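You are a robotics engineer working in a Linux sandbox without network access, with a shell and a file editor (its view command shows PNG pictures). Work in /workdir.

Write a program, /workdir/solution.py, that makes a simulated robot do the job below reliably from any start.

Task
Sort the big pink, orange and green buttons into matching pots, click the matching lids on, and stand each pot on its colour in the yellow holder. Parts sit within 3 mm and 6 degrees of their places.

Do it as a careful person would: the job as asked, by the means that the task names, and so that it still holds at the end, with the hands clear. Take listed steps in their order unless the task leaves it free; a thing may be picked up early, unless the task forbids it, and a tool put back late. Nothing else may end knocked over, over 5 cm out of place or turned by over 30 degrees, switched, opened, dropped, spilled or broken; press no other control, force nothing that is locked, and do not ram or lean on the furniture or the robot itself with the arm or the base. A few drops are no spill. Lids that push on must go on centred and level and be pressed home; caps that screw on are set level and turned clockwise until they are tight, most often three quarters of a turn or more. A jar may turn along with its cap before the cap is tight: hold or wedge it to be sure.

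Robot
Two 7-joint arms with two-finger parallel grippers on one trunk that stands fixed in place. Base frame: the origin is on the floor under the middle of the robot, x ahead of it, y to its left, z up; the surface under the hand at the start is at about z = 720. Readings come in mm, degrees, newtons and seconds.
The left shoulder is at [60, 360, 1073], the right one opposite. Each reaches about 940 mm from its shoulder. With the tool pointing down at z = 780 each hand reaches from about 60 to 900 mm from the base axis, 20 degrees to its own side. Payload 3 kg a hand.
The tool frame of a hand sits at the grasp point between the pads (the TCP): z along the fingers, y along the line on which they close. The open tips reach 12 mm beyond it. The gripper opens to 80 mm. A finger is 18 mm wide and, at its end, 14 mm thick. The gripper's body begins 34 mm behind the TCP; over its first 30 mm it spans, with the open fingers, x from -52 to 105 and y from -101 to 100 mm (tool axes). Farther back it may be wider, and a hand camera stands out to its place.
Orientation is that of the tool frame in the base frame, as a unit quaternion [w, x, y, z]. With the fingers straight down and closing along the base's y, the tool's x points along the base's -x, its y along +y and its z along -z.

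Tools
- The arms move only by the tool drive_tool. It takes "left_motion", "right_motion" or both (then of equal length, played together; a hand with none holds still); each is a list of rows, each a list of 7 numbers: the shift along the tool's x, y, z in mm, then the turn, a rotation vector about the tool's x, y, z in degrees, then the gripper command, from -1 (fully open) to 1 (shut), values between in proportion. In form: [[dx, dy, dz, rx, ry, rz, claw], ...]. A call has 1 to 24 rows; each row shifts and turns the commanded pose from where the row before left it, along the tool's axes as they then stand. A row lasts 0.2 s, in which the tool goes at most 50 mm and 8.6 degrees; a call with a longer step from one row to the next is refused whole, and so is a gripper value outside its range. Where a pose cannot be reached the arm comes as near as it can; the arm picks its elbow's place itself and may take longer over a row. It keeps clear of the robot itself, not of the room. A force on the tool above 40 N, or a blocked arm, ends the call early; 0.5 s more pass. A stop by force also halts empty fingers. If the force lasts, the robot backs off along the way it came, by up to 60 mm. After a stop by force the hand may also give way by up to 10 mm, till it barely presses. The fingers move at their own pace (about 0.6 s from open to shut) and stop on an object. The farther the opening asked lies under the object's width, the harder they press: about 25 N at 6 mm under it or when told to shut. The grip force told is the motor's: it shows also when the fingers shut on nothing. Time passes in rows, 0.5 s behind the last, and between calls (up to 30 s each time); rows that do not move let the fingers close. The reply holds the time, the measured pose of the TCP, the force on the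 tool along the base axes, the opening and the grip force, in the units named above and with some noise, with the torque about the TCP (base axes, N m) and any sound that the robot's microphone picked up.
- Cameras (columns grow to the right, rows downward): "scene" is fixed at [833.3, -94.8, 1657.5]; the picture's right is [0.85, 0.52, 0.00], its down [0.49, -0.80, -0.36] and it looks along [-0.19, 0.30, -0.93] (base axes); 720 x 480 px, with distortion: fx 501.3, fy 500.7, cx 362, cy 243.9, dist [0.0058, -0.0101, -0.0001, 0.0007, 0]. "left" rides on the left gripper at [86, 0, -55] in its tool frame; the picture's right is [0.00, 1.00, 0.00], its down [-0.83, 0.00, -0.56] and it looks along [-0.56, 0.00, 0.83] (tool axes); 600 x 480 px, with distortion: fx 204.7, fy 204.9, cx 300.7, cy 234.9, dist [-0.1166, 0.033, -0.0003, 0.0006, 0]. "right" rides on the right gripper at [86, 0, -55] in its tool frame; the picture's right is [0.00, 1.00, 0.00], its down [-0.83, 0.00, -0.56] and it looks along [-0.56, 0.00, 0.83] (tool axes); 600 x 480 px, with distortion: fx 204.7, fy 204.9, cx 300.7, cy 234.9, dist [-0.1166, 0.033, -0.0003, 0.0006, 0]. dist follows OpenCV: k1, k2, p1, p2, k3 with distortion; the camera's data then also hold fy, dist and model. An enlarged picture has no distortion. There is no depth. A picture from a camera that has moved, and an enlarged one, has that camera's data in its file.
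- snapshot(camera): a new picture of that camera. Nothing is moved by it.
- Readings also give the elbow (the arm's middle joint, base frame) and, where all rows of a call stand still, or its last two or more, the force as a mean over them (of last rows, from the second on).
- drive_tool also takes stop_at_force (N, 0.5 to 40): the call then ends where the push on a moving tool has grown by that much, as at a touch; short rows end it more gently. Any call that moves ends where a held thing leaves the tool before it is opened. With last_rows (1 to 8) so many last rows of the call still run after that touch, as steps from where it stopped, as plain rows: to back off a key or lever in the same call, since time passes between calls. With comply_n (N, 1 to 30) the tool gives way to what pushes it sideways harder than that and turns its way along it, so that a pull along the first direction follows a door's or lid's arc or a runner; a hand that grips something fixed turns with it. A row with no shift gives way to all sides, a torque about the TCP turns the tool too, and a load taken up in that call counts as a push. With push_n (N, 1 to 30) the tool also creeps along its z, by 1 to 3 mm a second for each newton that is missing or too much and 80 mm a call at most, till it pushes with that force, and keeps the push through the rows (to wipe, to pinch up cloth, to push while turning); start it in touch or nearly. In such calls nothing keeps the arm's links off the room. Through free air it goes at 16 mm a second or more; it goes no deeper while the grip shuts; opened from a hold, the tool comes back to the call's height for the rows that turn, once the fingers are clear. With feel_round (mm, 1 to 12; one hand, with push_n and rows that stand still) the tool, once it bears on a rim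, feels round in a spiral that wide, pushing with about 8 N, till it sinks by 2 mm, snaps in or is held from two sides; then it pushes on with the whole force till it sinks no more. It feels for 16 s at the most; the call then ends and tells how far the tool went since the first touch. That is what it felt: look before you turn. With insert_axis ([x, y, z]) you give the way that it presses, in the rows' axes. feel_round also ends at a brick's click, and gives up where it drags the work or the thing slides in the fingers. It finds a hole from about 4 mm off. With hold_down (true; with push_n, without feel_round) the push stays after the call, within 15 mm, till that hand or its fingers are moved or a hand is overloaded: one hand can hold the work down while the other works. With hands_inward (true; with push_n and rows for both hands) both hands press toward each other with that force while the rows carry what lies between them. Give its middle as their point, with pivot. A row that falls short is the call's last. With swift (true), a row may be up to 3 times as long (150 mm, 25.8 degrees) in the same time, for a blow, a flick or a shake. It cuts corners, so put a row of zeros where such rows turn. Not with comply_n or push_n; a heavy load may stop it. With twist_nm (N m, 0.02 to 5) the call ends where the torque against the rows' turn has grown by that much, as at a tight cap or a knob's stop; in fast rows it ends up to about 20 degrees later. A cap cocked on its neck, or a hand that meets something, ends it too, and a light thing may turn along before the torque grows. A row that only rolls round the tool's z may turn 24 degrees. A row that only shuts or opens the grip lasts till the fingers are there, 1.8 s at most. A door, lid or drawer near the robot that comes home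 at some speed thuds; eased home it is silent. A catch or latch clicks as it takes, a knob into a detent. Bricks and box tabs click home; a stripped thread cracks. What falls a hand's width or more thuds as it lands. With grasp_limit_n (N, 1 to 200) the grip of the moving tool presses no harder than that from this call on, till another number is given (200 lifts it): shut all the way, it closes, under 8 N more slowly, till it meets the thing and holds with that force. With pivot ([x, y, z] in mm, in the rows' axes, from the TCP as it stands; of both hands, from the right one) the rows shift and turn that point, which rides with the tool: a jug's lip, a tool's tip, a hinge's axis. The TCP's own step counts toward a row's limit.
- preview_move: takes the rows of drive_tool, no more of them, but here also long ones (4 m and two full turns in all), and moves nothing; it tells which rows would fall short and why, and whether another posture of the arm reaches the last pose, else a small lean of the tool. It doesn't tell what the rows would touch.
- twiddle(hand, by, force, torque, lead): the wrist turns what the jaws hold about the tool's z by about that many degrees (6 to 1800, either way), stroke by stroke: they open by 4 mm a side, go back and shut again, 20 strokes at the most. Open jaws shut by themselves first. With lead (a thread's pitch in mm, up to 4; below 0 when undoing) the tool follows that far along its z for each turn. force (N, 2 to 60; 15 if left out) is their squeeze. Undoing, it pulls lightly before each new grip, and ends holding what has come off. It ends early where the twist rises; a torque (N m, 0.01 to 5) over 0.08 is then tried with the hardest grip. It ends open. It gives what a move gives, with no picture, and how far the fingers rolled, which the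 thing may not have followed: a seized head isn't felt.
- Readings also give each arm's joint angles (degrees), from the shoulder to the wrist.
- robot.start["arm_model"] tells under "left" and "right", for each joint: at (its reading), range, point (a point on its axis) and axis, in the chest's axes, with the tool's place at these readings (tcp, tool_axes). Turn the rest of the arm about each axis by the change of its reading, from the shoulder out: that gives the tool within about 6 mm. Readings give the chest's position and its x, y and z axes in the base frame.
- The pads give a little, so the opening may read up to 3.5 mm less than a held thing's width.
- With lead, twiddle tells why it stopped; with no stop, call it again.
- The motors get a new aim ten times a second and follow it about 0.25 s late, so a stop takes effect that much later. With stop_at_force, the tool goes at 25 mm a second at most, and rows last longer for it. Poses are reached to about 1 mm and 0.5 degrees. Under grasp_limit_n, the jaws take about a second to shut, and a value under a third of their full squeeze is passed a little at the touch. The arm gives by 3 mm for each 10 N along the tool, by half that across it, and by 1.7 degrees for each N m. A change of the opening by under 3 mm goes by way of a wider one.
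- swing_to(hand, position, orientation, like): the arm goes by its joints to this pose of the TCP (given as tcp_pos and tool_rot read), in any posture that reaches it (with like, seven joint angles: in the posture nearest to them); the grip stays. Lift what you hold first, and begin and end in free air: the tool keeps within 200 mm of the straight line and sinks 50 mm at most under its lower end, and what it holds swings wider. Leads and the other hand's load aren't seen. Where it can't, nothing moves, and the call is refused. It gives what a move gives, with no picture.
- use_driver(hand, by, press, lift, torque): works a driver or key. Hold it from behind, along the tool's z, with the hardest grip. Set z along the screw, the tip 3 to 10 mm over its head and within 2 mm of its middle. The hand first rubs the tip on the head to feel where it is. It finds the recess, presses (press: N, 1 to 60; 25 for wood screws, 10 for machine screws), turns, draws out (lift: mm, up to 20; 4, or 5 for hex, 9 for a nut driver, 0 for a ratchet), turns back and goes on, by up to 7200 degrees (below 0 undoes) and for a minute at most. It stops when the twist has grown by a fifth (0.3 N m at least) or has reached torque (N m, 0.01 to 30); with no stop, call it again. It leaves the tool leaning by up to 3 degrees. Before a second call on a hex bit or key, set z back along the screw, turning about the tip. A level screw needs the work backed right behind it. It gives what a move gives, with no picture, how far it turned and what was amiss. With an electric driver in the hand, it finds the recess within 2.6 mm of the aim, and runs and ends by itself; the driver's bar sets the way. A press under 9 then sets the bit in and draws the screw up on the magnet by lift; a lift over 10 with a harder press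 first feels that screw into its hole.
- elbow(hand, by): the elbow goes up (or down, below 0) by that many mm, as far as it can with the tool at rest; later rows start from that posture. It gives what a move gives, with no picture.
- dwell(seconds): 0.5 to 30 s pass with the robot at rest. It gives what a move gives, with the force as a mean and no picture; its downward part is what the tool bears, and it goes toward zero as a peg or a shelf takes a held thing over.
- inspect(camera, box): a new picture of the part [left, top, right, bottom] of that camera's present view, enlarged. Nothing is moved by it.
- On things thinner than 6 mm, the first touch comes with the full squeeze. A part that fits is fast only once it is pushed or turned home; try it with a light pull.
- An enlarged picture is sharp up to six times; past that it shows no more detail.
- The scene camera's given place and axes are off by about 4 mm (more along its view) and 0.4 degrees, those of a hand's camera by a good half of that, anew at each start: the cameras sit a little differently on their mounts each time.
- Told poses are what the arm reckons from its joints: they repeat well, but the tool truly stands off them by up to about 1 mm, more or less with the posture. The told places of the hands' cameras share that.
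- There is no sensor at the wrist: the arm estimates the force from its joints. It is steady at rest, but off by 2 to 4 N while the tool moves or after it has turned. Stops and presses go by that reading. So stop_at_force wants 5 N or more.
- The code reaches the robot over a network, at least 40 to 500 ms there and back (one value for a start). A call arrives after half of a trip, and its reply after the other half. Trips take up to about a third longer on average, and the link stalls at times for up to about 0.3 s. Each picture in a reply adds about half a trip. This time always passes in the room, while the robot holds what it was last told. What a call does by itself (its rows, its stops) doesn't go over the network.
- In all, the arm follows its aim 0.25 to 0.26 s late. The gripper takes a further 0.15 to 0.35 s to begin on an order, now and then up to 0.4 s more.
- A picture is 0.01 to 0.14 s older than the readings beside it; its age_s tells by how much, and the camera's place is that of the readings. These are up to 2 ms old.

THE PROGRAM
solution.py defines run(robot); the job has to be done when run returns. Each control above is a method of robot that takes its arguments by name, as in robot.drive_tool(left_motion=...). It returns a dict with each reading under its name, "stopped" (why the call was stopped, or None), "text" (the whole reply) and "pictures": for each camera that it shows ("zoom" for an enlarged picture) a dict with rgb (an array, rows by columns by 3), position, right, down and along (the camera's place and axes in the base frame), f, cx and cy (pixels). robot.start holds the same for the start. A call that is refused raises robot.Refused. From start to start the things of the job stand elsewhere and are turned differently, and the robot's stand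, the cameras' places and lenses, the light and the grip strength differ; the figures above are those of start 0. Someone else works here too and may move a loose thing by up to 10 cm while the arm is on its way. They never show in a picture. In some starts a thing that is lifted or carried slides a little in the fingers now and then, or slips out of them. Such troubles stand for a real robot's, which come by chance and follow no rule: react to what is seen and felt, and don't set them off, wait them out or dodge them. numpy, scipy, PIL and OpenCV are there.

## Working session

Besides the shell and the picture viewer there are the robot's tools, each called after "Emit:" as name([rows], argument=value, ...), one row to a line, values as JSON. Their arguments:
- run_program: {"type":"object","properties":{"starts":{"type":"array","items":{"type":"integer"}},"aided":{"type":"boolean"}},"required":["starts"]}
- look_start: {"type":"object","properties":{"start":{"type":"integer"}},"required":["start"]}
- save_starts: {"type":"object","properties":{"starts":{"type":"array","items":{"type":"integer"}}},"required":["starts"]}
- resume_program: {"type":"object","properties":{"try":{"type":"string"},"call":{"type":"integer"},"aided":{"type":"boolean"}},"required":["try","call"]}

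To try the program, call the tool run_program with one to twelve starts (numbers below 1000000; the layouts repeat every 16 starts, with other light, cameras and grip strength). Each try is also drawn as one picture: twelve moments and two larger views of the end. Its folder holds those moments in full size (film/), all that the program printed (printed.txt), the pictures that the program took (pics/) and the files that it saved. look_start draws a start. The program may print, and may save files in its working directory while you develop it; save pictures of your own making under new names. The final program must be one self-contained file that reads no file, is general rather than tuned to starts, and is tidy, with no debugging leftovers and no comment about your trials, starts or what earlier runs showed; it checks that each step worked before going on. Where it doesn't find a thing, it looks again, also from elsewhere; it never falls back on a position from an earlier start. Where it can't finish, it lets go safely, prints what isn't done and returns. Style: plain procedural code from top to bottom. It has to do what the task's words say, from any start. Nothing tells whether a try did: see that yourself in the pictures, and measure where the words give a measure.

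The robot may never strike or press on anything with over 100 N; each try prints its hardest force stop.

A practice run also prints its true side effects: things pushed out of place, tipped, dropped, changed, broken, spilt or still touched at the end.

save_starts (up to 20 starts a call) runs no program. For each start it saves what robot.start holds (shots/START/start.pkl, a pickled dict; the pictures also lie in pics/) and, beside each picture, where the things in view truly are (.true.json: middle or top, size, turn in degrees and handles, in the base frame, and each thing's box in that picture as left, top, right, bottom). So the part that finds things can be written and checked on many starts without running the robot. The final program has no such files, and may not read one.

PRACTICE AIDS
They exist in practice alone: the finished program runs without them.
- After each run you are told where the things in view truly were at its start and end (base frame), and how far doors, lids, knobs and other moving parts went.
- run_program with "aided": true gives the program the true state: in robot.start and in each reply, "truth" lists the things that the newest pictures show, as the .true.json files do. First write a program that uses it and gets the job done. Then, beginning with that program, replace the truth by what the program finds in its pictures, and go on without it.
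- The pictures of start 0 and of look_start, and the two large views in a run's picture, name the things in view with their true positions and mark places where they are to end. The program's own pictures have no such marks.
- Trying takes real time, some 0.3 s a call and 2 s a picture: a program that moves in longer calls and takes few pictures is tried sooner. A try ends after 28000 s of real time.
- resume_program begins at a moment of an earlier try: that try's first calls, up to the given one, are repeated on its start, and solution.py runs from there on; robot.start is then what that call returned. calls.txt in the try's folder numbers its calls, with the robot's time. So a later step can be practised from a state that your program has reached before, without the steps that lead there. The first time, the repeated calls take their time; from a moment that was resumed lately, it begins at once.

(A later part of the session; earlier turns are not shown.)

```bash
cd /workdir && cat src/c_task.py && cat src/z_debug.py
```

```text
# ---------------------------------------------------------------- planning

LEANS = (0, 8, -8, 15, -15, -22, -29, -36)
# How far above a thing's foot the fingertips end, and how wide they open round it.
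GRIP_HEIGHT = {"button": 1.7, "lid": 2.2, "closed": 21.0}
OPENING = {"button": 37.0, "lid": 60.0, "closed": 60.0}
# How far above the foot of its pot or hole a thing's foot is let go.
SEAT = {"button": 32.5, "lid": 24.0, "closed": 4.0}
ENOUGH_ROOM = 1.5


def underside(opening):
    """Points on the underside of the hand in the tool's frame: fingers, body, bracket and camera."""
    finger = list(itertools.product(np.linspace(-9, 9, 5), opening / 2 + np.linspace(0, 15, 4), (TIP, -5)))
    finger += [(x, opening / 2 + y, z) for x in (-10, 0, 10) for y, z in ((20, -13), (26, -23))]
    rest = list(itertools.product((-17, 0, 17), np.linspace(-101, 101, 17), [-34]))
    rest += [(x, y, z) for y in (-18, 0, 18) for x, z in ((-53, -42), (-35, -42), (70, -52), (87, -40), (105, -52))]
    return np.vstack([finger, np.multiply(finger, [1, -1, 1]), rest])


def distance_from(mask):
    """Each cell's distance from the masked ones; below 0 inside them."""
    mask = mask.astype(np.uint8)
    return CELL * (cv2.distanceTransform(1 - mask, cv2.DIST_L2, 0) - cv2.distanceTransform(mask, cv2.DIST_L2, 0) - 0.5)


def room_maps(world, *ignored):
    """For each height that something has, the distance from all that is at least so high."""
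    heights = TABLE + world["clutter"]
    for thing in world["things"]:
        if not any(thing is other for other in ignored):
            under = gap(GRID, thing["pose"]) < RADIUS[thing["kind"]] + 1
            heights[under] = np.maximum(heights[under], np.ceil(shell(thing["kind"], thing["pose"])[:, 2].max()))
    return [(z, distance_from(heights >= z)) for z in np.unique(heights) if z > TABLE]


def room(maps, aims, opening):
    """How far the hand stays from everything when it comes straight down to each of these aims."""
    points = underside(opening) @ tool_turn(aims).as_matrix().transpose(0, 2, 1) + aims[:, None, :3]
    least = np.where(points[..., 2] < TABLE, -50.0, 50.0)
    for z, distance in maps:
        low = points[..., 2] < z + 1.5
        least[low] = np.minimum(least[low], lookup(distance, points[low]))
    return least.min(1)


def stances(maps, hand, thing, foot, lean):
    """The aims within reach for holding a thing with its foot there: (merit, room, aim) each."""
    z = foot[2] + GRIP_HEIGHT[thing["kind"]] + TIP * np.cos(np.radians(lean)) + 9 * abs(np.sin(np.radians(lean)))
    aims = np.array([[*foot[:2], z, bearing(hand, foot) + twist * SIDE[hand], lean] for twist in range(-192, 97, 6)])
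    aims = aims[stretch(hand, aims) < ARM_SPAN]
    if not len(aims):
        return []
    rooms = room(maps, aims, OPENING[thing["kind"]])
    merits = np.minimum(rooms, 8) + 0.1 * np.minimum(rooms, 20) - 30 * (rooms < ENOUGH_ROOM)
    merits -= 0.12 * abs(lean) + 0.25 * np.maximum(stretch(hand, aims) - ARM_SPAN + 16, 0)
    return sorted(zip(merits, rooms, aims), key=lambda stance: -stance[0])


def best_carry(world, maps, thing, start, end):
    """The best hand and aims for taking a thing from one place to another; None if no hand reaches both."""
    best = None
    for hand, lean in itertools.product(HANDS, LEANS):
        heading = aim_of(world, hand)[3]
        takes = stances(maps, hand, thing, start, lean)
        puts = takes and stances(maps, hand, thing, end, lean)
        for take, put in itertools.product(takes, puts):
            merit = take[0] + put[0] - 0.004 * abs(take[2][3] - heading) - 0.01 * abs(take[2][3] - put[2][3])
            if best is None or merit > best["merit"]:
                best = {"merit": merit, "hand": hand, "take": take[2], "put": put[2], "room": (take[1], put[1]), "end": end}
    return best


def free_spots(world, maps, thing, between):
    """Level places with room for a thing, the roomiest and least out of the way between two places first."""
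    spare = np.minimum(maps[0][1], -distance_from(world["table"]) + 25) - RADIUS[thing["kind"]]
    worth = np.minimum(spare, 28) - 0.03 * (gap(GRID, between[0]) + gap(GRID, between[1]))
    worth -= 0.2 * np.maximum(np.maximum(gap(GRID, SHOULDER["left"]), gap(GRID, SHOULDER["right"])) - 765, 0)
    worth[spare < 8] = -np.inf
    spots = []
    while len(spots) < 6 and np.isfinite(worth.max()):
        cell = np.unravel_index(worth.argmax(), worth.shape)
        spots.append(np.array([*GRID[cell], TABLE + TRAY_FLOOR * (world["tray"][cell] < 0)]))
        worth[gap(GRID, GRID[cell]) < 35] = -np.inf
    return spots


def plan(world, thing, target):
    """How to carry a thing to its target or, if no one grip does for both ends, to a free spot on the way.

    None if the fingers have no room to take it.
    """
    maps = room_maps(world, thing, target)
    start, end = thing["pose"][:3], target["pose"][:3] + [0, 0, SEAT[thing["kind"]]]
    direct = best_carry(world, maps, thing, start, end)
    options = [(direct["merit"], {**direct, "direct": True})] if direct else []
    if not direct or direct["merit"] < 6:
        for i, spot in enumerate(free_spots(world, room_maps(world, thing), thing, (start, end))):
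            first, second = best_carry(world, maps, thing, start, spot), best_carry(world, maps, thing, spot, end)
            if first and second:
                options.append((first["merit"] + second["merit"] - 25 - 0.3 * i, {**first, "direct": False}))
    options = [option for option in options if option[1]["room"][0] >= ENOUGH_ROOM]
    return max(options, key=lambda option: option[0])[1] if options else None


def detour(world, thing, start, end):
    """A place to go by, so that a carried thing passes over the table and not over open pots or the holder."""
    risk = 1 + 10.0 * (distance_from(world["table"]) > 0) + 4 * (outside_holder(world["things"], GRID) < 15)
    for pot in select(world, "pot"):
        risk += 10 * (pot["colour"] != thing["colour"]) * np.clip((55 - gap(GRID, pot["pose"])) / 15, 0, 1)
    vias = np.vstack([GRID[::10, ::10].reshape(-1, 2), (start[:2] + end[:2]) / 2])
    shares = np.linspace(0, 1, 40)[:, None, None]
    cost = sum(lookup(risk, p[:2] + shares * (vias - p[:2])).mean(0) * gap(vias, p) for p in (start, end))
    via = vias[cost.argmin()]
    share = gap(via, start) / (gap(via, start) + gap(via, end) + 1e-9)
    return np.array([*via, *(start + share * (end - start))[2:]])


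# ---------------------------------------------------------------- handling

def approach(world, hand, thing, aim, opening):
    """Look at a thing from close by and stop over it; gives the aim moved along with it, or None."""
    park(world, HANDS[1 - HANDS.index(hand)])
    rise(world, hand)
    world[hand]["opening"] = opening
    before = thing["pose"]
    if not move(world, hand, viewpoint(world, hand, at_height(aim, SAFE_Z), thing)):
        return None
    if not locate(close_picture(world, hand, shell(thing["kind"], before, 12)), thing):
        return None
    aim = aim + np.pad((thing["pose"] - before)[:2], (0, 3))
    if not move(world, hand, at_height(aim, SAFE_Z - 5)):
        return None
    settle(world, hand, at_height(aim, SAFE_Z - 5), 1.0)
    return aim


def pick(world, hand, thing, aim):
    aim = approach(world, hand, thing, aim, OPENING[thing["kind"]])
    if aim is None:
        return False
    lower(world, hand, aim, 7)
    if measured(world, hand)[0][2] > aim[2] + 2.5:
        return False
    set_opening(world, hand, 0)
    world[hand]["held"] = thing
    note_grip(world, hand, thing["pose"])
    world[hand]["foot"][1] = 0
    return holding(world, hand)


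def lower(world, hand, aim, force):
    """Go straight down to an aim, the last of the way slowly; False if something is touched before."""
    path = path_to(world, hand, [at_height(aim, aim[2] + 4)], 20)
    path += [at_height(aim, aim[2] + above) for above in (2.5, 1.2, 0)]
    return follow(world, {hand: path}, stop_at_force=force)


def let_go(world, hand):
    """Open the fingers, if they are on something, and take the hand up."""
    if world[hand]["held"]:
        set_opening(world, hand, OPENING[world[hand]["held"]["kind"]])
        world[hand]["held"] = None
    rise(world, hand)


def carry(world, hand, aim, target):
    """Lift the held thing over all else and bring it to an aim, or to where it lets the target be seen."""
    thing = world[hand]["held"]
    z = SAFE_Z + GRIP_HEIGHT[thing["kind"]] - 2
    if not (rise(world, hand, z) and holding(world, hand)):
        return False
    goal = viewpoint(world, hand, at_height(aim, z), target) if target else at_height(aim, z)
    return move(world, hand, detour(world, thing, aim_of(world, hand), goal), goal, speed=130) and holding(world, hand)


def check_grip(world, hand, pic):
    """See how the held thing sits in the fingers by now."""
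    kind, colour = world[hand]["held"]["kind"], world[hand]["held"]["colour"]
    pose = fit([pic], kind, colour, held_pose(world[hand], *measured(world, hand)), free=range(3), reaches=(7, 5, 3))
    pose = fit([pic], kind, colour, pose, free=range(5), reaches=(4, 3, 2, 1, 1))
    if not match(pic, kind, colour, pose, 0.7) > 0.6:
        return False
    note_grip(world, hand, pose)
    return True


def aim_to_place(world, hand, foot):
    """The aim that brings the held thing there, level."""
    arm, aim = world[hand], aim_of(world, hand)
    level = np.degrees(np.arctan2(-arm["axis"][0], -arm["axis"][2]))
    if abs(level - aim[4]) > 1.5:
        aim[4] = level
    aim[:3] = foot - tool_turn(aim).apply(arm["foot"])
    return aim


def set_down(world, hand, aim, foot):
    """Lower the held thing till it stands, and let it go."""
    thing = world[hand]["held"]
    lower(world, hand, at_height(aim, aim[2] - 0.5), 6)
    arrived = holding(world, hand) and abs(measured(world, hand)[0][2] - aim[2]) < 3
    let_go(world, hand)
    thing["pose"] = np.array([*foot, 0, 0])
    return arrived


def put_in_pot(world, hand, aim, pot):
    button = world[hand]["held"]
    aim[2] = max(aim[2], pot["pose"][2] + HEIGHT["pot"] + 1.5 - tool_turn(aim).apply(underside(0))[:, 2].min())
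    lower(world, hand, aim, 7)
    if not holding(world, hand):
        return False
    let_go(world, hand)
    ahead = np.radians(aim[3])
    move(world, hand, at_height(aim + [45 * np.cos(ahead), 45 * np.sin(ahead), 0, 0, -aim[4]], SAFE_Z + 30))
    close_picture(world, hand, shell("pot", pot["pose"], 8))
    world["things"] = [t for t in world["things"] if t is not button]
    return True


def click_on(world, hand, aim, pot):
    lid = world[hand]["held"]
    above = at_height(aim, aim[2] + 10)
    if not (lower(world, hand, above, 7) and holding(world, hand)):
        return False
    settle(world, hand, above, 0.5)
    world["heard"] = ""
    move(world, hand, at_height(aim, aim[2] - 12), speed=5, stop_at_force=18)
    if "snap" not in world["heard"]:
        return False
    move(world, hand, aim, speed=20)
    let_go(world, hand)
    world["things"] = [t for t in world["things"] if t is not lid]
    pot["kind"] = "closed"
    move(world, hand, viewpoint(world, hand, aim_of(world, hand), pot))
    return locate(close_picture(world, hand, shell("closed", pot["pose"], 12)), pot)


def stand_in(world, hand, aim, hole):
    pot = world[hand]["held"]
    above = at_height(aim, aim[2] - SEAT["closed"] + HEIGHT["hole"] + 3)
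    if not (lower(world, hand, above, 7) and holding(world, hand)):
        return False
    settle(world, hand, above, 0.4)
    move(world, hand, at_height(aim, aim[2] - 2), speed=6, stop_at_force=7)
    if measured(world, hand)[0][2] > aim[2] + 3:
        down = measured(world, hand)[1].inv().apply([0, 0, -1]).tolist()
        drive(world, {hand: [np.zeros(6)] * 12}, push_n=8, feel_round=3, insert_axis=down)
        resume_from_reading(world, hand)
    if measured(world, hand)[0][2] > aim[2] + 3:
        return False
    let_go(world, hand)
    pot.update(kind="stood", pose=hole["pose"])
    return True


FINISH = {"button": put_in_pot, "lid": click_on, "closed": stand_in}


def deliver(world, hand, target):
    """Look at the held thing and its target together, and put the one to the other."""
    kind = world[hand]["held"]["kind"]
    points = shell(kind, held_pose(world[hand], *measured(world, hand)), 8)
    pic = close_picture(world, hand, np.vstack([points, shell(target["kind"], target["pose"], 10)]))
    if not (check_grip(world, hand, pic) and locate(pic, target)):
        return False
    aim = aim_to_place(world, hand, target["pose"][:3] + [0, 0, SEAT[kind]])
    if not (move(world, hand, at_height(aim, aim[2] + 24), speed=100) and holding(world, hand)):
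        return False
    return FINISH[kind](world, hand, aim, target)


def slide_free(world, thing):
    """Draw a thing that the fingers cannot get round to a roomier place, with shut fingertips on its top."""
    maps, start = room_maps(world, thing), thing["pose"][:3]
    hand = min(HANDS, key=lambda h: gap(start, SHOULDER[h]))
    spare = np.minimum(maps[0][1], -distance_from(world["table"]) + RADIUS[thing["kind"]] + 5)
    ends = [start + [far * np.cos(a), far * np.sin(a), 0] for far in (15, 25, 40) for a in np.radians(range(0, 360, 15))]
    least = min(lookup(spare, [start])[0], RADIUS[thing["kind"]] + 2) - 2
    ends = [end for end in ends if lookup(spare, np.linspace(start, end, 10)).min() > least]
    ends = [(s[0] - 0.05 * gap(start, end), end) for end in ends for lean in (0, -22) for s in stances(maps, hand, thing, end, lean)[:1]]
    top = start + [0, 0, HEIGHT[thing["kind"]] - GRIP_HEIGHT[thing["kind"]]]
    aims = np.array([s[2] for lean in LEANS for s in stances(maps, hand, thing, top, lean)])
    if not ends or not len(aims):
        return False
    shift = np.pad(max(ends, key=lambda end: end[0])[1] - start, (0, 2))
    aims += 3 * unit(shift)
    rooms = np.minimum(room(maps, aims, 0), room(maps, aims + shift, 0))
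    aim = approach(world, hand, thing, aims[(np.minimum(rooms, 8) - 0.2 * np.abs(aims[:, 4])).argmax()], 0)
    if aim is None or not lower(world, hand, at_height(aim, aim[2] + 3), 7):
        return False
    move(world, hand, at_height(aim, aim[2] - 3), speed=5, stop_at_force=5)
    step = np.pad(tool_turn(aim).inv().apply(shift[:3]) / 14, (0, 3))
    drive(world, {hand: [np.zeros(6)] * 3 + [step] * 14}, push_n=4)
    resume_from_reading(world, hand)
    thing["pose"] = thing["pose"] + shift
    return rise(world, hand)


def transfer(world, thing, target):
    """Bring a thing one step nearer to its target; False if that did not go as planned."""
    route = plan(world, thing, target)
    if route is None:
        return slide_free(world, thing)
    hand = route["hand"]
    done = pick(world, hand, thing, route["take"])
    taken, origin = aim_of(world, hand), thing["pose"][:3]
    if route["direct"]:
        done = done and carry(world, hand, route["put"], target) and deliver(world, hand, target)
    else:
        done = done and carry(world, hand, route["put"], None) and set_down(world, hand, route["put"], route["end"])
    if holding(world, hand) and carry(world, hand, taken, None):
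        set_down(world, hand, taken, origin)
    let_go(world, hand)
    return done


# ---------------------------------------------------------------- the job

STAGES = (("button", "pot"), ("lid", "pot"), ("closed", "hole"))


def begin(robot):
    world = {"robot": robot, "reply": robot.start, "heard": "", "sweeps": 0, "things": [], "places": [],
             "mounts": {hand: np.zeros(6) for hand in HANDS}}
    for hand in HANDS:
        at, turn = measured(world, hand)
        pic = prepare(robot.start["pictures"][hand], hand)
        lens = {"eye": turn.inv().apply(pic["eye"] - at), "axes": turn.inv().apply(pic["axes"]), "focal": pic["focal"],
                "centre": pic["centre"], "dist": pic["dist"], "size": np.array(pic["usable"].shape[::-1])}
        world[hand] = {"at": at, "turn": turn, "opening": 60.0, "held": None, "lens": lens}
    return world


def run(robot):
    world = begin(robot)
    survey(world)
    for kind, goal in STAGES:
        for _ in range(24):
            jobs = [(thing, target) for thing in select(world, kind) for target in select(world, goal, thing["colour"])]
            if not jobs:
                break
            thing, target = min(jobs, key=lambda job: gap(job[0]["pose"], job[1]["pose"]))
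            if not transfer(world, thing, target):
                if world["sweeps"] > 6:
                    return
                survey(world)
    survey(world)
    for hand in HANDS:
        park(world, hand)


# ---- development only
import pickle, traceback, time as _time
np.set_printoptions(precision=1, suppress=True, linewidth=250)
_L = {'f': None, 'truth': [], 'n': 0, 'depth': 0, 't': 0}
def _log(*a):
    print('  ' * _L['depth'], *a, file=_L['f'], flush=True)
class _Proxy:
    def __init__(s, r): s.r = r; s.start = r.start
    def __getattr__(s, name):
        def call(**kw):
            out = getattr(s.r, name)(**kw); _L['n'] += 1
            if out.get('pictures'):
                _L['truth'] = out.get('truth', []); _L['pic'] = _L['n']; _L.setdefault('seen', []).extend(_L['truth'])
            if name == 'drive_tool':
                _L['t'] = out['time']
                hs = [h for h in HANDS if h + '_motion' in kw]
                if len(hs) == 1 or out['stopped']:
                    h = hs[0]
                    extra = [l for l in out['text'].split('\n') if not l.startswith(('left', 'right', 'chest', 'time', 'stops so'))]
                    _log('.', _L['n'], out['time'], h, len(kw[h + '_motion']), {k: v for k, v in kw.items() if 'motion' not in k and 'axis' not in k} or '', out[h + '_tcp_pos'], 'F', out[h + '_ft_force'], 'w', out[h + '_gripper_width'], out[h + '_finger_force'], 'J', np.round(out[h + '_joint angles']).astype(int), *extra)
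            return out
        return call
def _name(t): return '%s %s %s' % (t['colour'], t['kind'], t['pose'])
def _true(kind, pose):
    key = {'button': 'coat button', 'lid': 'pot lid', 'hole': 'pot holder'}.get(kind, 'button pot')
    mid = placed(np.array([0, 0, HEIGHT['pot' if key == 'button pot' else kind] / 2]), pose)
    ts = [t for t in _L['truth'] if t['name'] == key]
    if not ts: return ''
    t = min(ts, key=lambda t: np.linalg.norm(t['centre'] - mid))
    return 'err %s tilt %s' % (mid - t['centre'], t['tilt'])
def _wrap(name, before=None, after=None):
    f = globals().get(name)
    if f is None: return
    def g(*a, **k):
        if before: _log(name, '#%d' % _L['n'], before(*a, **k))
        _L['depth'] += bool(before)
        try: r = f(*a, **k)
        finally: _L['depth'] -= bool(before)
        if after: _log('FAIL' if r is False else '=', name, '#%d' % _L['n'], after(r, *a, **k))
        return r
    globals()[name] = g
def _surveyed(r, w, *a):
    _L['truth'] = _L.pop('seen', [])
    if 'clutter' in w:
        im = cv2.applyColorMap((w['clutter'] * 5.5).astype(np.uint8), cv2.COLORMAP_TURBO)
        for t in w['things']: cv2.circle(im, tuple(((t['pose'][:2] - CORNER) / CELL)[::-1].astype(int).tolist()), int(RADIUS[t['kind']] / CELL), (255, 255, 255))
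        cv2.imwrite('map%d.png' % w['sweeps'], im)
    odd = {(t['name'], tuple(t['centre']), t['tilt']) for t in _L['truth'] if t['tilt'] > 2}
    return ' '.join('%s:%d' % (k, len(select(w, k))) for k in RADIUS) + ' mounts %s' % w['mounts'] + ' tilted %s' % odd + ''.join('\n      . %s %.2f %s' % (_name(t), t['score'], _true(t['kind'], t['pose'])) for t in w['things'])
def _potted(r, w, h, aim, pot):
    return [(t['name'][-3:], (np.array(t['centre']) - pot['pose'][:3]).round().astype(int).tolist(), t['tilt']) for t in _L['truth'] if gap(t['centre'], pot['pose']) < 25]
def _presurvey(w, *a):
    _L['seen'] = []; return 't=%s' % _L['t']
def _pretransfer(w, a, b=None):
    pickle.dump({k: v for k, v in w.items() if k not in ('robot', 'reply')}, open('world%d.pkl' % _L['n'], 'wb'))
    return 't=%s %s -> %s' % (_L['t'], _name(a), b and _name(b))
_wrap('survey', _presurvey, _surveyed)
_wrap('transfer', _pretransfer, lambda r, *a: '')
_wrap('plan', None, lambda r, *a: r and '%s direct=%s merit %.1f room %s take %s put %s' % (r['hand'], r['direct'], r['merit'], np.array(r['room']), r['take'], r['put']))
_wrap('locate', None, lambda r, pic, t, *a: '%s %.2f %s' % (_name(t), match(pic, t['kind'], t['colour'], t['pose']), _true(t['kind'], t['pose'])))
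def _grip(r, w, h, pic):
    p = held_pose(w[h], *measured(w, h)); t = w[h]['held']
    return 'foot %s pose %s %.2f %s' % (w[h]['foot'], p, match(pic, t['kind'], t['colour'], p, 0.7), _true(t['kind'], p))
_wrap('check_grip', None, _grip)
for _n in ('pick', 'carry', 'set_down', 'slide_free'): _wrap(_n, None, lambda r, *a, **k: '')
for _k, _f in list(FINISH.items()):
    _wrap(_f.__name__, lambda w, h, aim, t: aim, _potted); FINISH[_k] = globals()[_f.__name__]
_run = run
def run(robot):
    _L['f'] = open('log.txt', 'w'); t = _time.time()
    try: _run(_Proxy(robot))
    except Exception: _log('FAIL crash', traceback.format_exc()); raise
    _log('real', _time.time() - t)
```

Emit:
run_program(starts=[0], aided=true)

```text
start 0: the program ran to its end; ended at 521 s after 308 calls; force stops 0; side effects: none; picture: runs/008_start0/film.png
truly, at the start (base frame, mm): pot holder middle [791.0, 124.0, 730.0], turned -93.0 degrees; coat button middle [759.0, 279.0, 724.0], turned 105.0 degrees; coat button middle [653.0, 297.0, 728.0], turned 65.0 degrees; coat button middle [595.0, 233.0, 728.0], turned 64.0 degrees; coat button middle [736.0, 400.0, 724.0], turned -87.0 degrees; coat button middle [674.0, 411.0, 724.0], turned -82.0 degrees; coat button middle [773.0, -63.0, 724.0], turned 133.0 degrees; coat button middle [581.0, 352.0, 724.0], turned -3.0 degrees; coat button middle [825.0, 290.0, 724.0], turned 163.0 degrees; coat button middle [795.0, 390.0, 724.0], turned -132.0 degrees; button pot middle [701.0, 35.0, 735.0], turned -73.0 degrees; button pot middle [715.0, -126.0, 735.0], turned 83.0 degrees; button pot middle [709.0, -55.0, 735.0], turned -93.0 degrees; pot lid middle [601.0, -138.0, 725.0], turned -82.0 degrees; pot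 lid middle [579.0, -45.0, 725.0], turned -88.0 degrees; pot lid middle [582.0, 40.0, 725.0], turned -54.0 degrees
truly, at the end (base frame, mm): pot holder middle [790.0, 124.0, 730.0], turned -94.0 degrees; coat button middle [792.0, 123.0, 733.0], turned 105.0 degrees; coat button middle [789.0, 58.0, 733.0], turned 57.0 degrees; coat button middle [793.0, 121.0, 740.0], turned 165.0 degrees; coat button middle [788.0, 57.0, 740.0], turned -124.0 degrees; button pot middle [794.0, 192.0, 740.0], turned -71.0 degrees; button pot middle [790.0, 124.0, 740.0], turned 84.0 degrees; button pot middle [785.0, 57.0, 740.0], turned -95.0 degrees; pot lid middle [794.0, 192.0, 754.0], turned -81.0 degrees; pot lid middle [790.0, 124.0, 754.0], turned -64.0 degrees; pot lid middle [785.0, 57.0, 754.0], turned -32.0 degrees; coat button middle [654.0, 241.0, 728.0], turned -6.0 degrees; shallow button tub middle [652.0, 215.0, 727.0], turned -90.0 degrees; coat button middle [606.0, 139.0, 728.0], turned -47.0 degrees; coat button middle [701.0, 190.0, 728.0], turned -6.0 degrees; sorting tub lid middle [885.0, 425.0, 723.0], turned -6.0 degrees
```

```bash
cd /workdir && grep -v '^ *\.' runs/008_start0/log.txt | cut -c1-230
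```

```text
 survey #0 t=0
 = survey #27 button:9 lid:3 pot:3 closed:0 stood:0 hole:3 mounts {'left': array([-0.1, -0.2,  1.9, -0.2, -0.1, -0.1]), 'right': array([ 0.8,  0.2,  3.9, -0.2,  0.2,  0.2])} tilted set()
 transfer #27 t=28.1 pink button [772.3 -62.9 720.    0.    0. ] -> pink pot [700.8  35.5 720.3   0.    0. ]
   = plan #27 right direct=True merit 20.0 room [22.7 50. ] take [772.3 -62.9 733.7 184.6   0. ] put [700.8  35.5 766.5 181.7   0. ]
   = locate #31 pink button [772.3 -63.5 720.    0.    0. ] 0.95 err [-0.7 -0.5 -0.2] tilt 0
   = pick #35 
   = carry #37 
   = check_grip #38 foot [-0.9  0.6 13.9] pose [699.7  35.3 772.3   0.1   1.7] 0.95 err [-2.1 -0.8 -1. ] tilt 0
   = locate #38 pink pot [701.   35.  720.3   0.    0. ] 1.00 err [ 0.  -0.   0.8] tilt 0
   put_in_pot #39 [701.4  35.6 766.8 181.7  -1.7]
   = put_in_pot #44 [('ton', [4, 1, 8], 0), ('pot', [0, 0, 15], 0)]
 = transfer #44 
 transfer #44 t=68.1 pink button [653.  296.7 724.    0.    0. ] -> pink pot [701.   35.  720.3   0.    0. ]
   = plan #44 left direct=True merit 19.5 room [19.3 50. ] take [653.  296.7 737.7 -90.1   0. ] put [701.   35.  766.5 -92.9   0. ]
   = locate #48 pink button [653.6 296.1 724.    0.    0. ] 1.00 err [ 0.6 -0.9 -0.2] tilt 0
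   = pick #51 
   = carry #53 
   = check_grip #54 foot [-0.6  1.1 12.4] pose [702.3  34.4 774.2  -0.4  -0. ] 0.92 err [ 0.3 -1.5 -0. ] tilt 0
   = locate #54 pink pot [702.   35.2 720.3   0.    0. ] 0.97 err [1.  0.2 0.8] tilt 0
   put_in_pot #55 [700.9  35.9 765.2 -92.9   0. ]
   = put_in_pot #60 [('ton', [0, 1, 15], 0), ('ton', [3, 1, 8], 0), ('pot', [-1, 0, 15], 0)]
 = transfer #60 
 transfer #60 t=98.5 green button [595.  232.6 724.    0.    0. ] -> green pot [708.4 -55.1 720.4   0.    0. ]
   = plan #60 left direct=True merit 18.9 room [12.2 50. ] take [ 595.   232.6  737.7 -181.4    0. ] put [ 708.4  -55.1  766.6 -182.6    0. ]
   = locate #62 green button [594.7 232.6 724.    0.    0. ] 0.97 err [-0.3 -0.4 -0.2] tilt 0
   = pick #67 
   = carry #69 
   = check_grip #70 foot [-3.7  0.5 15.2] pose [706.1 -54.7 772.2  -0.2   2.1] 0.88 err [-2.8  0.3 -2. ] tilt 0
   = locate #70 green pot [709.  -55.3 720.4   0.    0. ] 1.00 err [-0.  -0.3  0.9] tilt 0
   put_in_pot #71 [ 712.2  -54.9  768.2 -182.6   -2. ]
   = put_in_pot #76 [('ton', [4, 2, 8], 0), ('pot', [0, 0, 15], 0)]
 = transfer #76 
 transfer #76 t=124.3 pink button [581.4 351.3 720.2   0.    0. ] -> pink pot [702.   35.2 720.3   0.    0. ]
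   = plan #76 left direct=True merit 18.9 room [13. 50.] take [581.4 351.3 733.9 -85.    0. ] put [702.   35.2 766.5 -86.8   0. ]
   = locate #78 pink button [582.  351.4 720.2   0.    0. ] 0.93 err [ 1.  -0.6 -0.1] tilt 0
   = pick #82 
   = carry #84 
   = check_grip #85 foot [-1.1  1.  13.6] pose [703.8  34.1 774.8  -1.2  -0.1] 0.93 err [ 0.8 -1.8 -0.5] tilt 0
   = locate #85 pink pot [701.9  35.6 720.3   0.    0. ] 1.00 err [0.9 0.6 0.8] tilt 0
   put_in_pot #86 [700.9  36.7 766.4 -86.8   0. ]
   = put_in_pot #91 [('ton', [1, 0, 15], 0), ('ton', [3, 0, 8], 0), ('ton', [0, 2, 23], 0), ('pot', [-1, -1, 15], 0)]
 = transfer #91 
 transfer #91 t=149.3 orange button [759.1 278.9 720.    0.    0. ] -> orange pot [ 714.3 -125.7  720.5    0.     0. ]
   = plan #91 left direct=True merit 15.6 room [15.9 50. ] take [ 759.1  278.9  735.6 -180.6  -15. ] put [ 714.3 -125.7  768.6 -180.6  -15. ]
   = locate #93 orange button [758.9 278.7 720.    0.    0. ] 0.92 err [-0.1 -0.3 -0.3] tilt 0
   = pick #97 
   = carry #99 
   = check_grip #100 foot [-6.   0.7 16.4] pose [714.1 -79.2 770.9  -0.7   0.4] 0.97 err [-0.9 -0.1 -1.3] tilt 0
   = locate #100 orange pot [ 715.2 -126.   720.5    0.     0. ] 1.00 err [0.2 0.  1. ] tilt 0
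   put_in_pot #101 [ 716.7 -125.3  770.4 -180.6  -15. ]
   = put_in_pot #106 [('ton', [3, 0, 7], 0), ('pot', [0, 0, 14], 0)]
 = transfer #106 
 transfer #106 t=176.3 orange button [824.6 289.2 719.9   0.    0. ] -> orange pot [ 715.2 -126.   720.5    0.     0. ]
   = plan #106 left direct=True merit 16.4 room [31.4 50. ] take [ 824.6  289.2  735.5 -179.3  -15. ] put [ 715.2 -126.   768.6 -180.6  -15. ]
   = locate #108 orange button [824.6 289.  719.9   0.    0. ] 0.93 err [-0.4 -1.  -0.3] tilt 0
   = pick #112 
   = carry #114 
   = check_grip #115 foot [-6.9  0.9 16.7] pose [714.3 -79.2 771.9  -1.1   1.3] 0.97 err [-1.6 -0.2 -1.4] tilt 0
   = locate #115 orange pot [ 714.9 -125.9  720.5    0.     0. ] 1.00 err [-0.1  0.1  1. ] tilt 0
   put_in_pot #116 [ 717.2 -125.1  770.9 -180.6  -15. ]
   = put_in_pot #121 [('ton', [3, 0, 7], 0), ('ton', [4, -2, 14], 0), ('pot', [0, 0, 14], 0)]
 = transfer #121 
 transfer #121 t=203.3 green button [795.  389.8 720.2   0.    0. ] -> green pot [709.  -55.3 720.4   0.    0. ]
   = plan #121 left direct=True merit 20.0 room [32.5 50. ] take [ 795.   389.8  733.9 -177.7    0. ] put [ 709.   -55.3  766.6 -176.6    0. ]
   = locate #123 green button [794.9 389.5 720.2   0.    0. ] 0.92 err [-0.1 -0.5 -0. ] tilt 0
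   = pick #127 
   = carry #129 
   = check_grip #130 foot [-2.6  0.4 17.3] pose [706.8 -56.8 770.9  -0.8   2. ] 0.92 err [-2.1 -0.7 -1.3] tilt 0
   = locate #130 green pot [708.9 -55.3 720.4   0.    0. ] 1.00 err [-0.1 -0.3  0.9] tilt 0
   put_in_pot #131 [ 710.9  -54.7  770.3 -176.6   -2.1]
   = put_in_pot #136 [('ton', [4, 1, 8], 0), ('ton', [3, 0, 15], 0), ('pot', [0, 0, 15], 0)]
 = transfer #136 
 transfer #136 t=230.3 green button [736.  399.  720.5   0.    0. ] -> green pot [708.9 -55.3 720.4   0.    0. ]
   = plan #136 left direct=True merit 20.0 room [34.2 50. ] take [ 736.   399.   734.2 -176.7    0. ] put [ 708.9  -55.3  766.6 -176.6    0. ]
   = locate #138 green button [736.1 399.1 720.5   0.    0. ] 0.92 err [ 0.1 -0.9  0.2] tilt 0
   = pick #142 
   = carry #144 
   = check_grip #145 foot [-4.1  0.5 16.7] pose [703.  -55.9 771.4  -0.5   2.3] 0.90 err [-2.9  0.1 -1.8] tilt 0
   = locate #145 green pot [709.1 -55.3 720.4   0.    0. ] 1.00 err [ 0.1 -0.3  0.9] tilt 0
   put_in_pot #146 [ 712.4  -54.6  769.7 -176.6   -2.3]
   = put_in_pot #151 [('ton', [4, 1, 8], 0), ('ton', [5, 0, 23], 0), ('ton', [3, 0, 15], 0), ('pot', [0, 0, 15], 0)]
 = transfer #151 
 transfer #151 t=256.4 orange button [674.2 410.3 719.9   0.    0. ] -> orange pot [ 714.9 -125.9  720.5    0.     0. ]
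   = plan #151 left direct=True merit 16.4 room [45.6 50. ] take [ 674.2  410.3  735.5 -181.3  -15. ] put [ 714.9 -125.9  768.6 -180.6  -15. ]
   = locate #153 orange button [673.9 410.3 719.9   0.    0. ] 0.92 err [-0.1 -0.7 -0.3] tilt 0
   = pick #157 
   = carry #160 
   = check_grip #161 foot [-5.6  0.8 15.4] pose [713.9 -79.2 772.1  -0.8   1.3] 0.97 err [-1.  -0.2 -1.2] tilt 0
   = locate #161 orange pot [ 715.1 -126.1  720.5    0.     0. ] 1.00 err [ 0.1 -0.1  1. ] tilt 0
   put_in_pot #162 [ 716.5 -125.3  769.3 -180.6  -15. ]
   = put_in_pot #167 [('ton', [3, 0, 7], 0), ('ton', [1, -3, 22], 0), ('ton', [3, -2, 14], 0), ('pot', [0, 0, 14], 0)]
 = transfer #167 
 transfer #167 t=284.9 orange lid [579.  -45.2 720.3   0.    0. ] -> orange pot [ 715.1 -126.1  720.5    0.     0. ]
   = plan #167 right direct=True merit 19.5 room [18.9 22.3] take [579.  -45.2 734.5  31.2   0. ] put [ 715.1 -126.1  758.7   55.7    0. ]
   = locate #171 orange lid [579.  -44.8 720.3   0.    0. ] 0.92 err [-0.   0.2  0.3] tilt 0
   = pick #175 
   = carry #177 
   = check_grip #178 foot [-0.7  0.  14.3] pose [ 723.3 -116.7  773.3    1.1   -0.6] 0.95 err [ 0.3  1.2 -0.7] tilt 0
   = locate #178 orange pot [ 714.4 -125.3  720.5    0.     0. ] 1.00 err [-0.6  0.7  1. ] tilt 0
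   click_on #179 [ 714.  -125.9  758.8   55.7    0. ]
     = locate #187 orange closed [ 713.  -126.4  720.5    0.     0. ] 1.00 err [-1.   0.6  1. ] tilt 0
   = click_on #187 [('ton', [4, -1, 7], 0), ('ton', [2, -4, 22], 0), ('ton', [4, -3, 14], 0), ('pot', [1, -1, 14], 0), ('lid', [1, -1, 28], 0)]
 = transfer #187 
 transfer #187 t=322.9 green lid [581.4  40.  720.2   0.    0. ] -> green pot [709.1 -55.3 720.4   0.    0. ]
   = plan #187 right direct=True merit 19.7 room [21.2 20.4] take [581.4  40.  734.4  31.5   0. ] put [709.1 -55.3 758.6  55.2   0. ]
   = locate #189 green lid [581.1  40.3 720.2   0.    0. ] 0.82 err [-0.9  0.3  0.2] tilt 0
   = pick #193 
   = carry #195 
   = check_grip #196 foot [-1.2  0.3 15.3] pose [717.6 -46.1 773.4   1.2  -0.7] 0.78 err [ 0.5  0.8 -0.6] tilt 0
   = locate #196 green pot [708.3 -54.7 720.4   0.    0. ] 0.74 err [-0.7  0.3  0.9] tilt 0
   click_on #197 [707.8 -55.8 759.7  55.2   0. ]
     = locate #207 green closed [706.8 -56.2 720.4   0.    0. ] 0.91 err [-0.2  0.8  0.9] tilt 0
   = click_on #207 [('ton', [5, 1, 8], 0), ('ton', [5, -1, 23], 0), ('ton', [4, 0, 15], 0), ('pot', [0, -1, 15], 0), ('lid', [0, -1, 29], 0)]
 = transfer #207 
 transfer #207 t=355.5 pink lid [ 600.4 -137.6  720.1    0.     0. ] -> pink pot [701.9  35.6 720.3   0.    0. ]
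   = plan #207 left direct=True merit 20.0 room [20.4 21.2] take [ 600.4 -137.6  734.3   -0.6    0. ] put [701.9  35.6 758.5  -2.8   0. ]
   = locate #211 pink lid [ 601.5 -137.   720.1    0.     0. ] 0.95 err [0.5 1.  0.1] tilt 0
   = pick #215 
   = carry #217 
   = check_grip #218 foot [-1.   0.2 14.9] pose [711.2  35.9 784.   -0.2  -1.3] 0.93 err [ 2.1  0.9 -1. ] tilt 0
   = locate #218 pink pot [701.7  36.1 720.3   0.    0. ] 1.00 err [0.7 1.1 0.8] tilt 0
   click_on #219 [700.7  35.9 759.2  -2.8   0. ]
     = locate #229 pink closed [698.7  36.2 720.3   0.    0. ] 1.00 err [0.7 0.2 0.8] tilt 0
   = click_on #229 [('ton', [1, 0, 15], 0), ('ton', [3, 0, 8], 0), ('ton', [1, 2, 23], 0), ('pot', [-1, 0, 15], 0), ('lid', [-1, 0, 29], 0)]
 = transfer #229 
 transfer #229 t=394.0 green closed [706.8 -56.2 720.4   0.    0. ] -> green hole [786.8  56.1 719.8   0.    0. ]
   = plan #229 left direct=True merit 17.9 room [21.1 21.7] take [706.8 -56.2 754.5 -50.8   8. ] put [786.8  56.1 757.9 -52.7   8. ]
   = locate #231 green closed [708.2 -56.7 720.4   0.    0. ] 0.96 err [1.2 0.3 0.9] tilt 0
   = pick #235 
   = carry #237 
   = check_grip #238 foot [ 4.2  2.3 35.1] pose [805.2  41.  781.    2.4  -3.3] 0.82 err [ 1.3 -0.6 -0.5] tilt 0
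   = locate #238 green hole [787.9  56.2 719.8   0.    0. ] 1.00 err [ -3.1 -67.8   0.3] tilt 0
   stand_in #239 [785.7  55.4 759.1 -52.7   8. ]
   = stand_in #244 [('ton', [19, -14, 69], 0), ('ton', [18, -15, 77], 0), ('pot', [15, -15, 77], 0), ('lid', [15, -15, 91], 0)]
 = transfer #244 
 transfer #244 t=420.6 pink closed [698.7  36.2 720.3   0.    0. ] -> pink hole [795.2 191.8 719.9   0.    0. ]
   = plan #244 left direct=True merit 19.9 room [22.3 50. ] take [698.7  36.2 753.3 -38.9   0. ] put [795.2 191.8 756.9 -36.9   0. ]
   = locate #246 pink closed [699.1  35.9 720.3   0.    0. ] 1.00 err [ 1.1 -0.1  0.8] tilt 0
   = pick #250 
   = carry #252 
   = check_grip #253 foot [-0.9  0.9 33. ] pose [811.7 167.9 784.4  -2.   -0.6] 0.84 err [ 1.6  0.4 -0.1] tilt 0
   = locate #253 pink hole [796.  191.9 719.9   0.    0. ] 1.00 err [ 6.  67.9  0.4] tilt 0
   stand_in #254 [795.5 191.1 756.9 -36.9  -1.6]
   = stand_in #261 []
 = transfer #261 
 transfer #261 t=448.2 orange closed [ 713.  -126.4  720.5    0.     0. ] -> orange hole [791.1 123.9 720.    0.    0. ]
   = plan #261 left direct=True merit 16.3 room [50. 22.] take [ 713.  -126.4  755.4  -66.7   15. ] put [791.1 123.9 758.9 -65.9  15. ]
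   = locate #263 orange closed [ 714.4 -126.7  720.5    0.     0. ] 1.00 err [0.4 0.3 1. ] tilt 0
   = pick #266 
   = carry #268 
   = check_grip #269 foot [ 8.4  1.2 33.5] pose [792.1 108.  781.7   0.9  -0.7] 0.79 err [ 0.9 -1.2  0.2] tilt 0
   = locate #269 orange hole [791.  123.7 720.    0.    0. ] 1.00 err [ 1.  -0.3  0.5] tilt 0
   stand_in #270 [789.6 123.7 758.5 -65.9  15. ]
   = stand_in #276 [('der', [-1, 0, 10], 0), ('ton', [2, -16, 69], 0), ('ton', [0, -19, 84], 0), ('ton', [2, -18, 77], 0), ('pot', [0, -15, 77], 0), ('lid', [0, -15, 91], 0)]
 = transfer #276 
 survey #276 t=475.0
 FAIL survey #304 button:0 lid:0 pot:0 closed:0 stood:3 hole:3 mounts {'left': array([-0.1, -0.2,  1.9, -0.2, -0.1, -0.1]), 'right': array([ 0.8,  0.2,  3.9, -0.2,  0.2,  0.2])} tilted set()
 real 413.7432789802551
```

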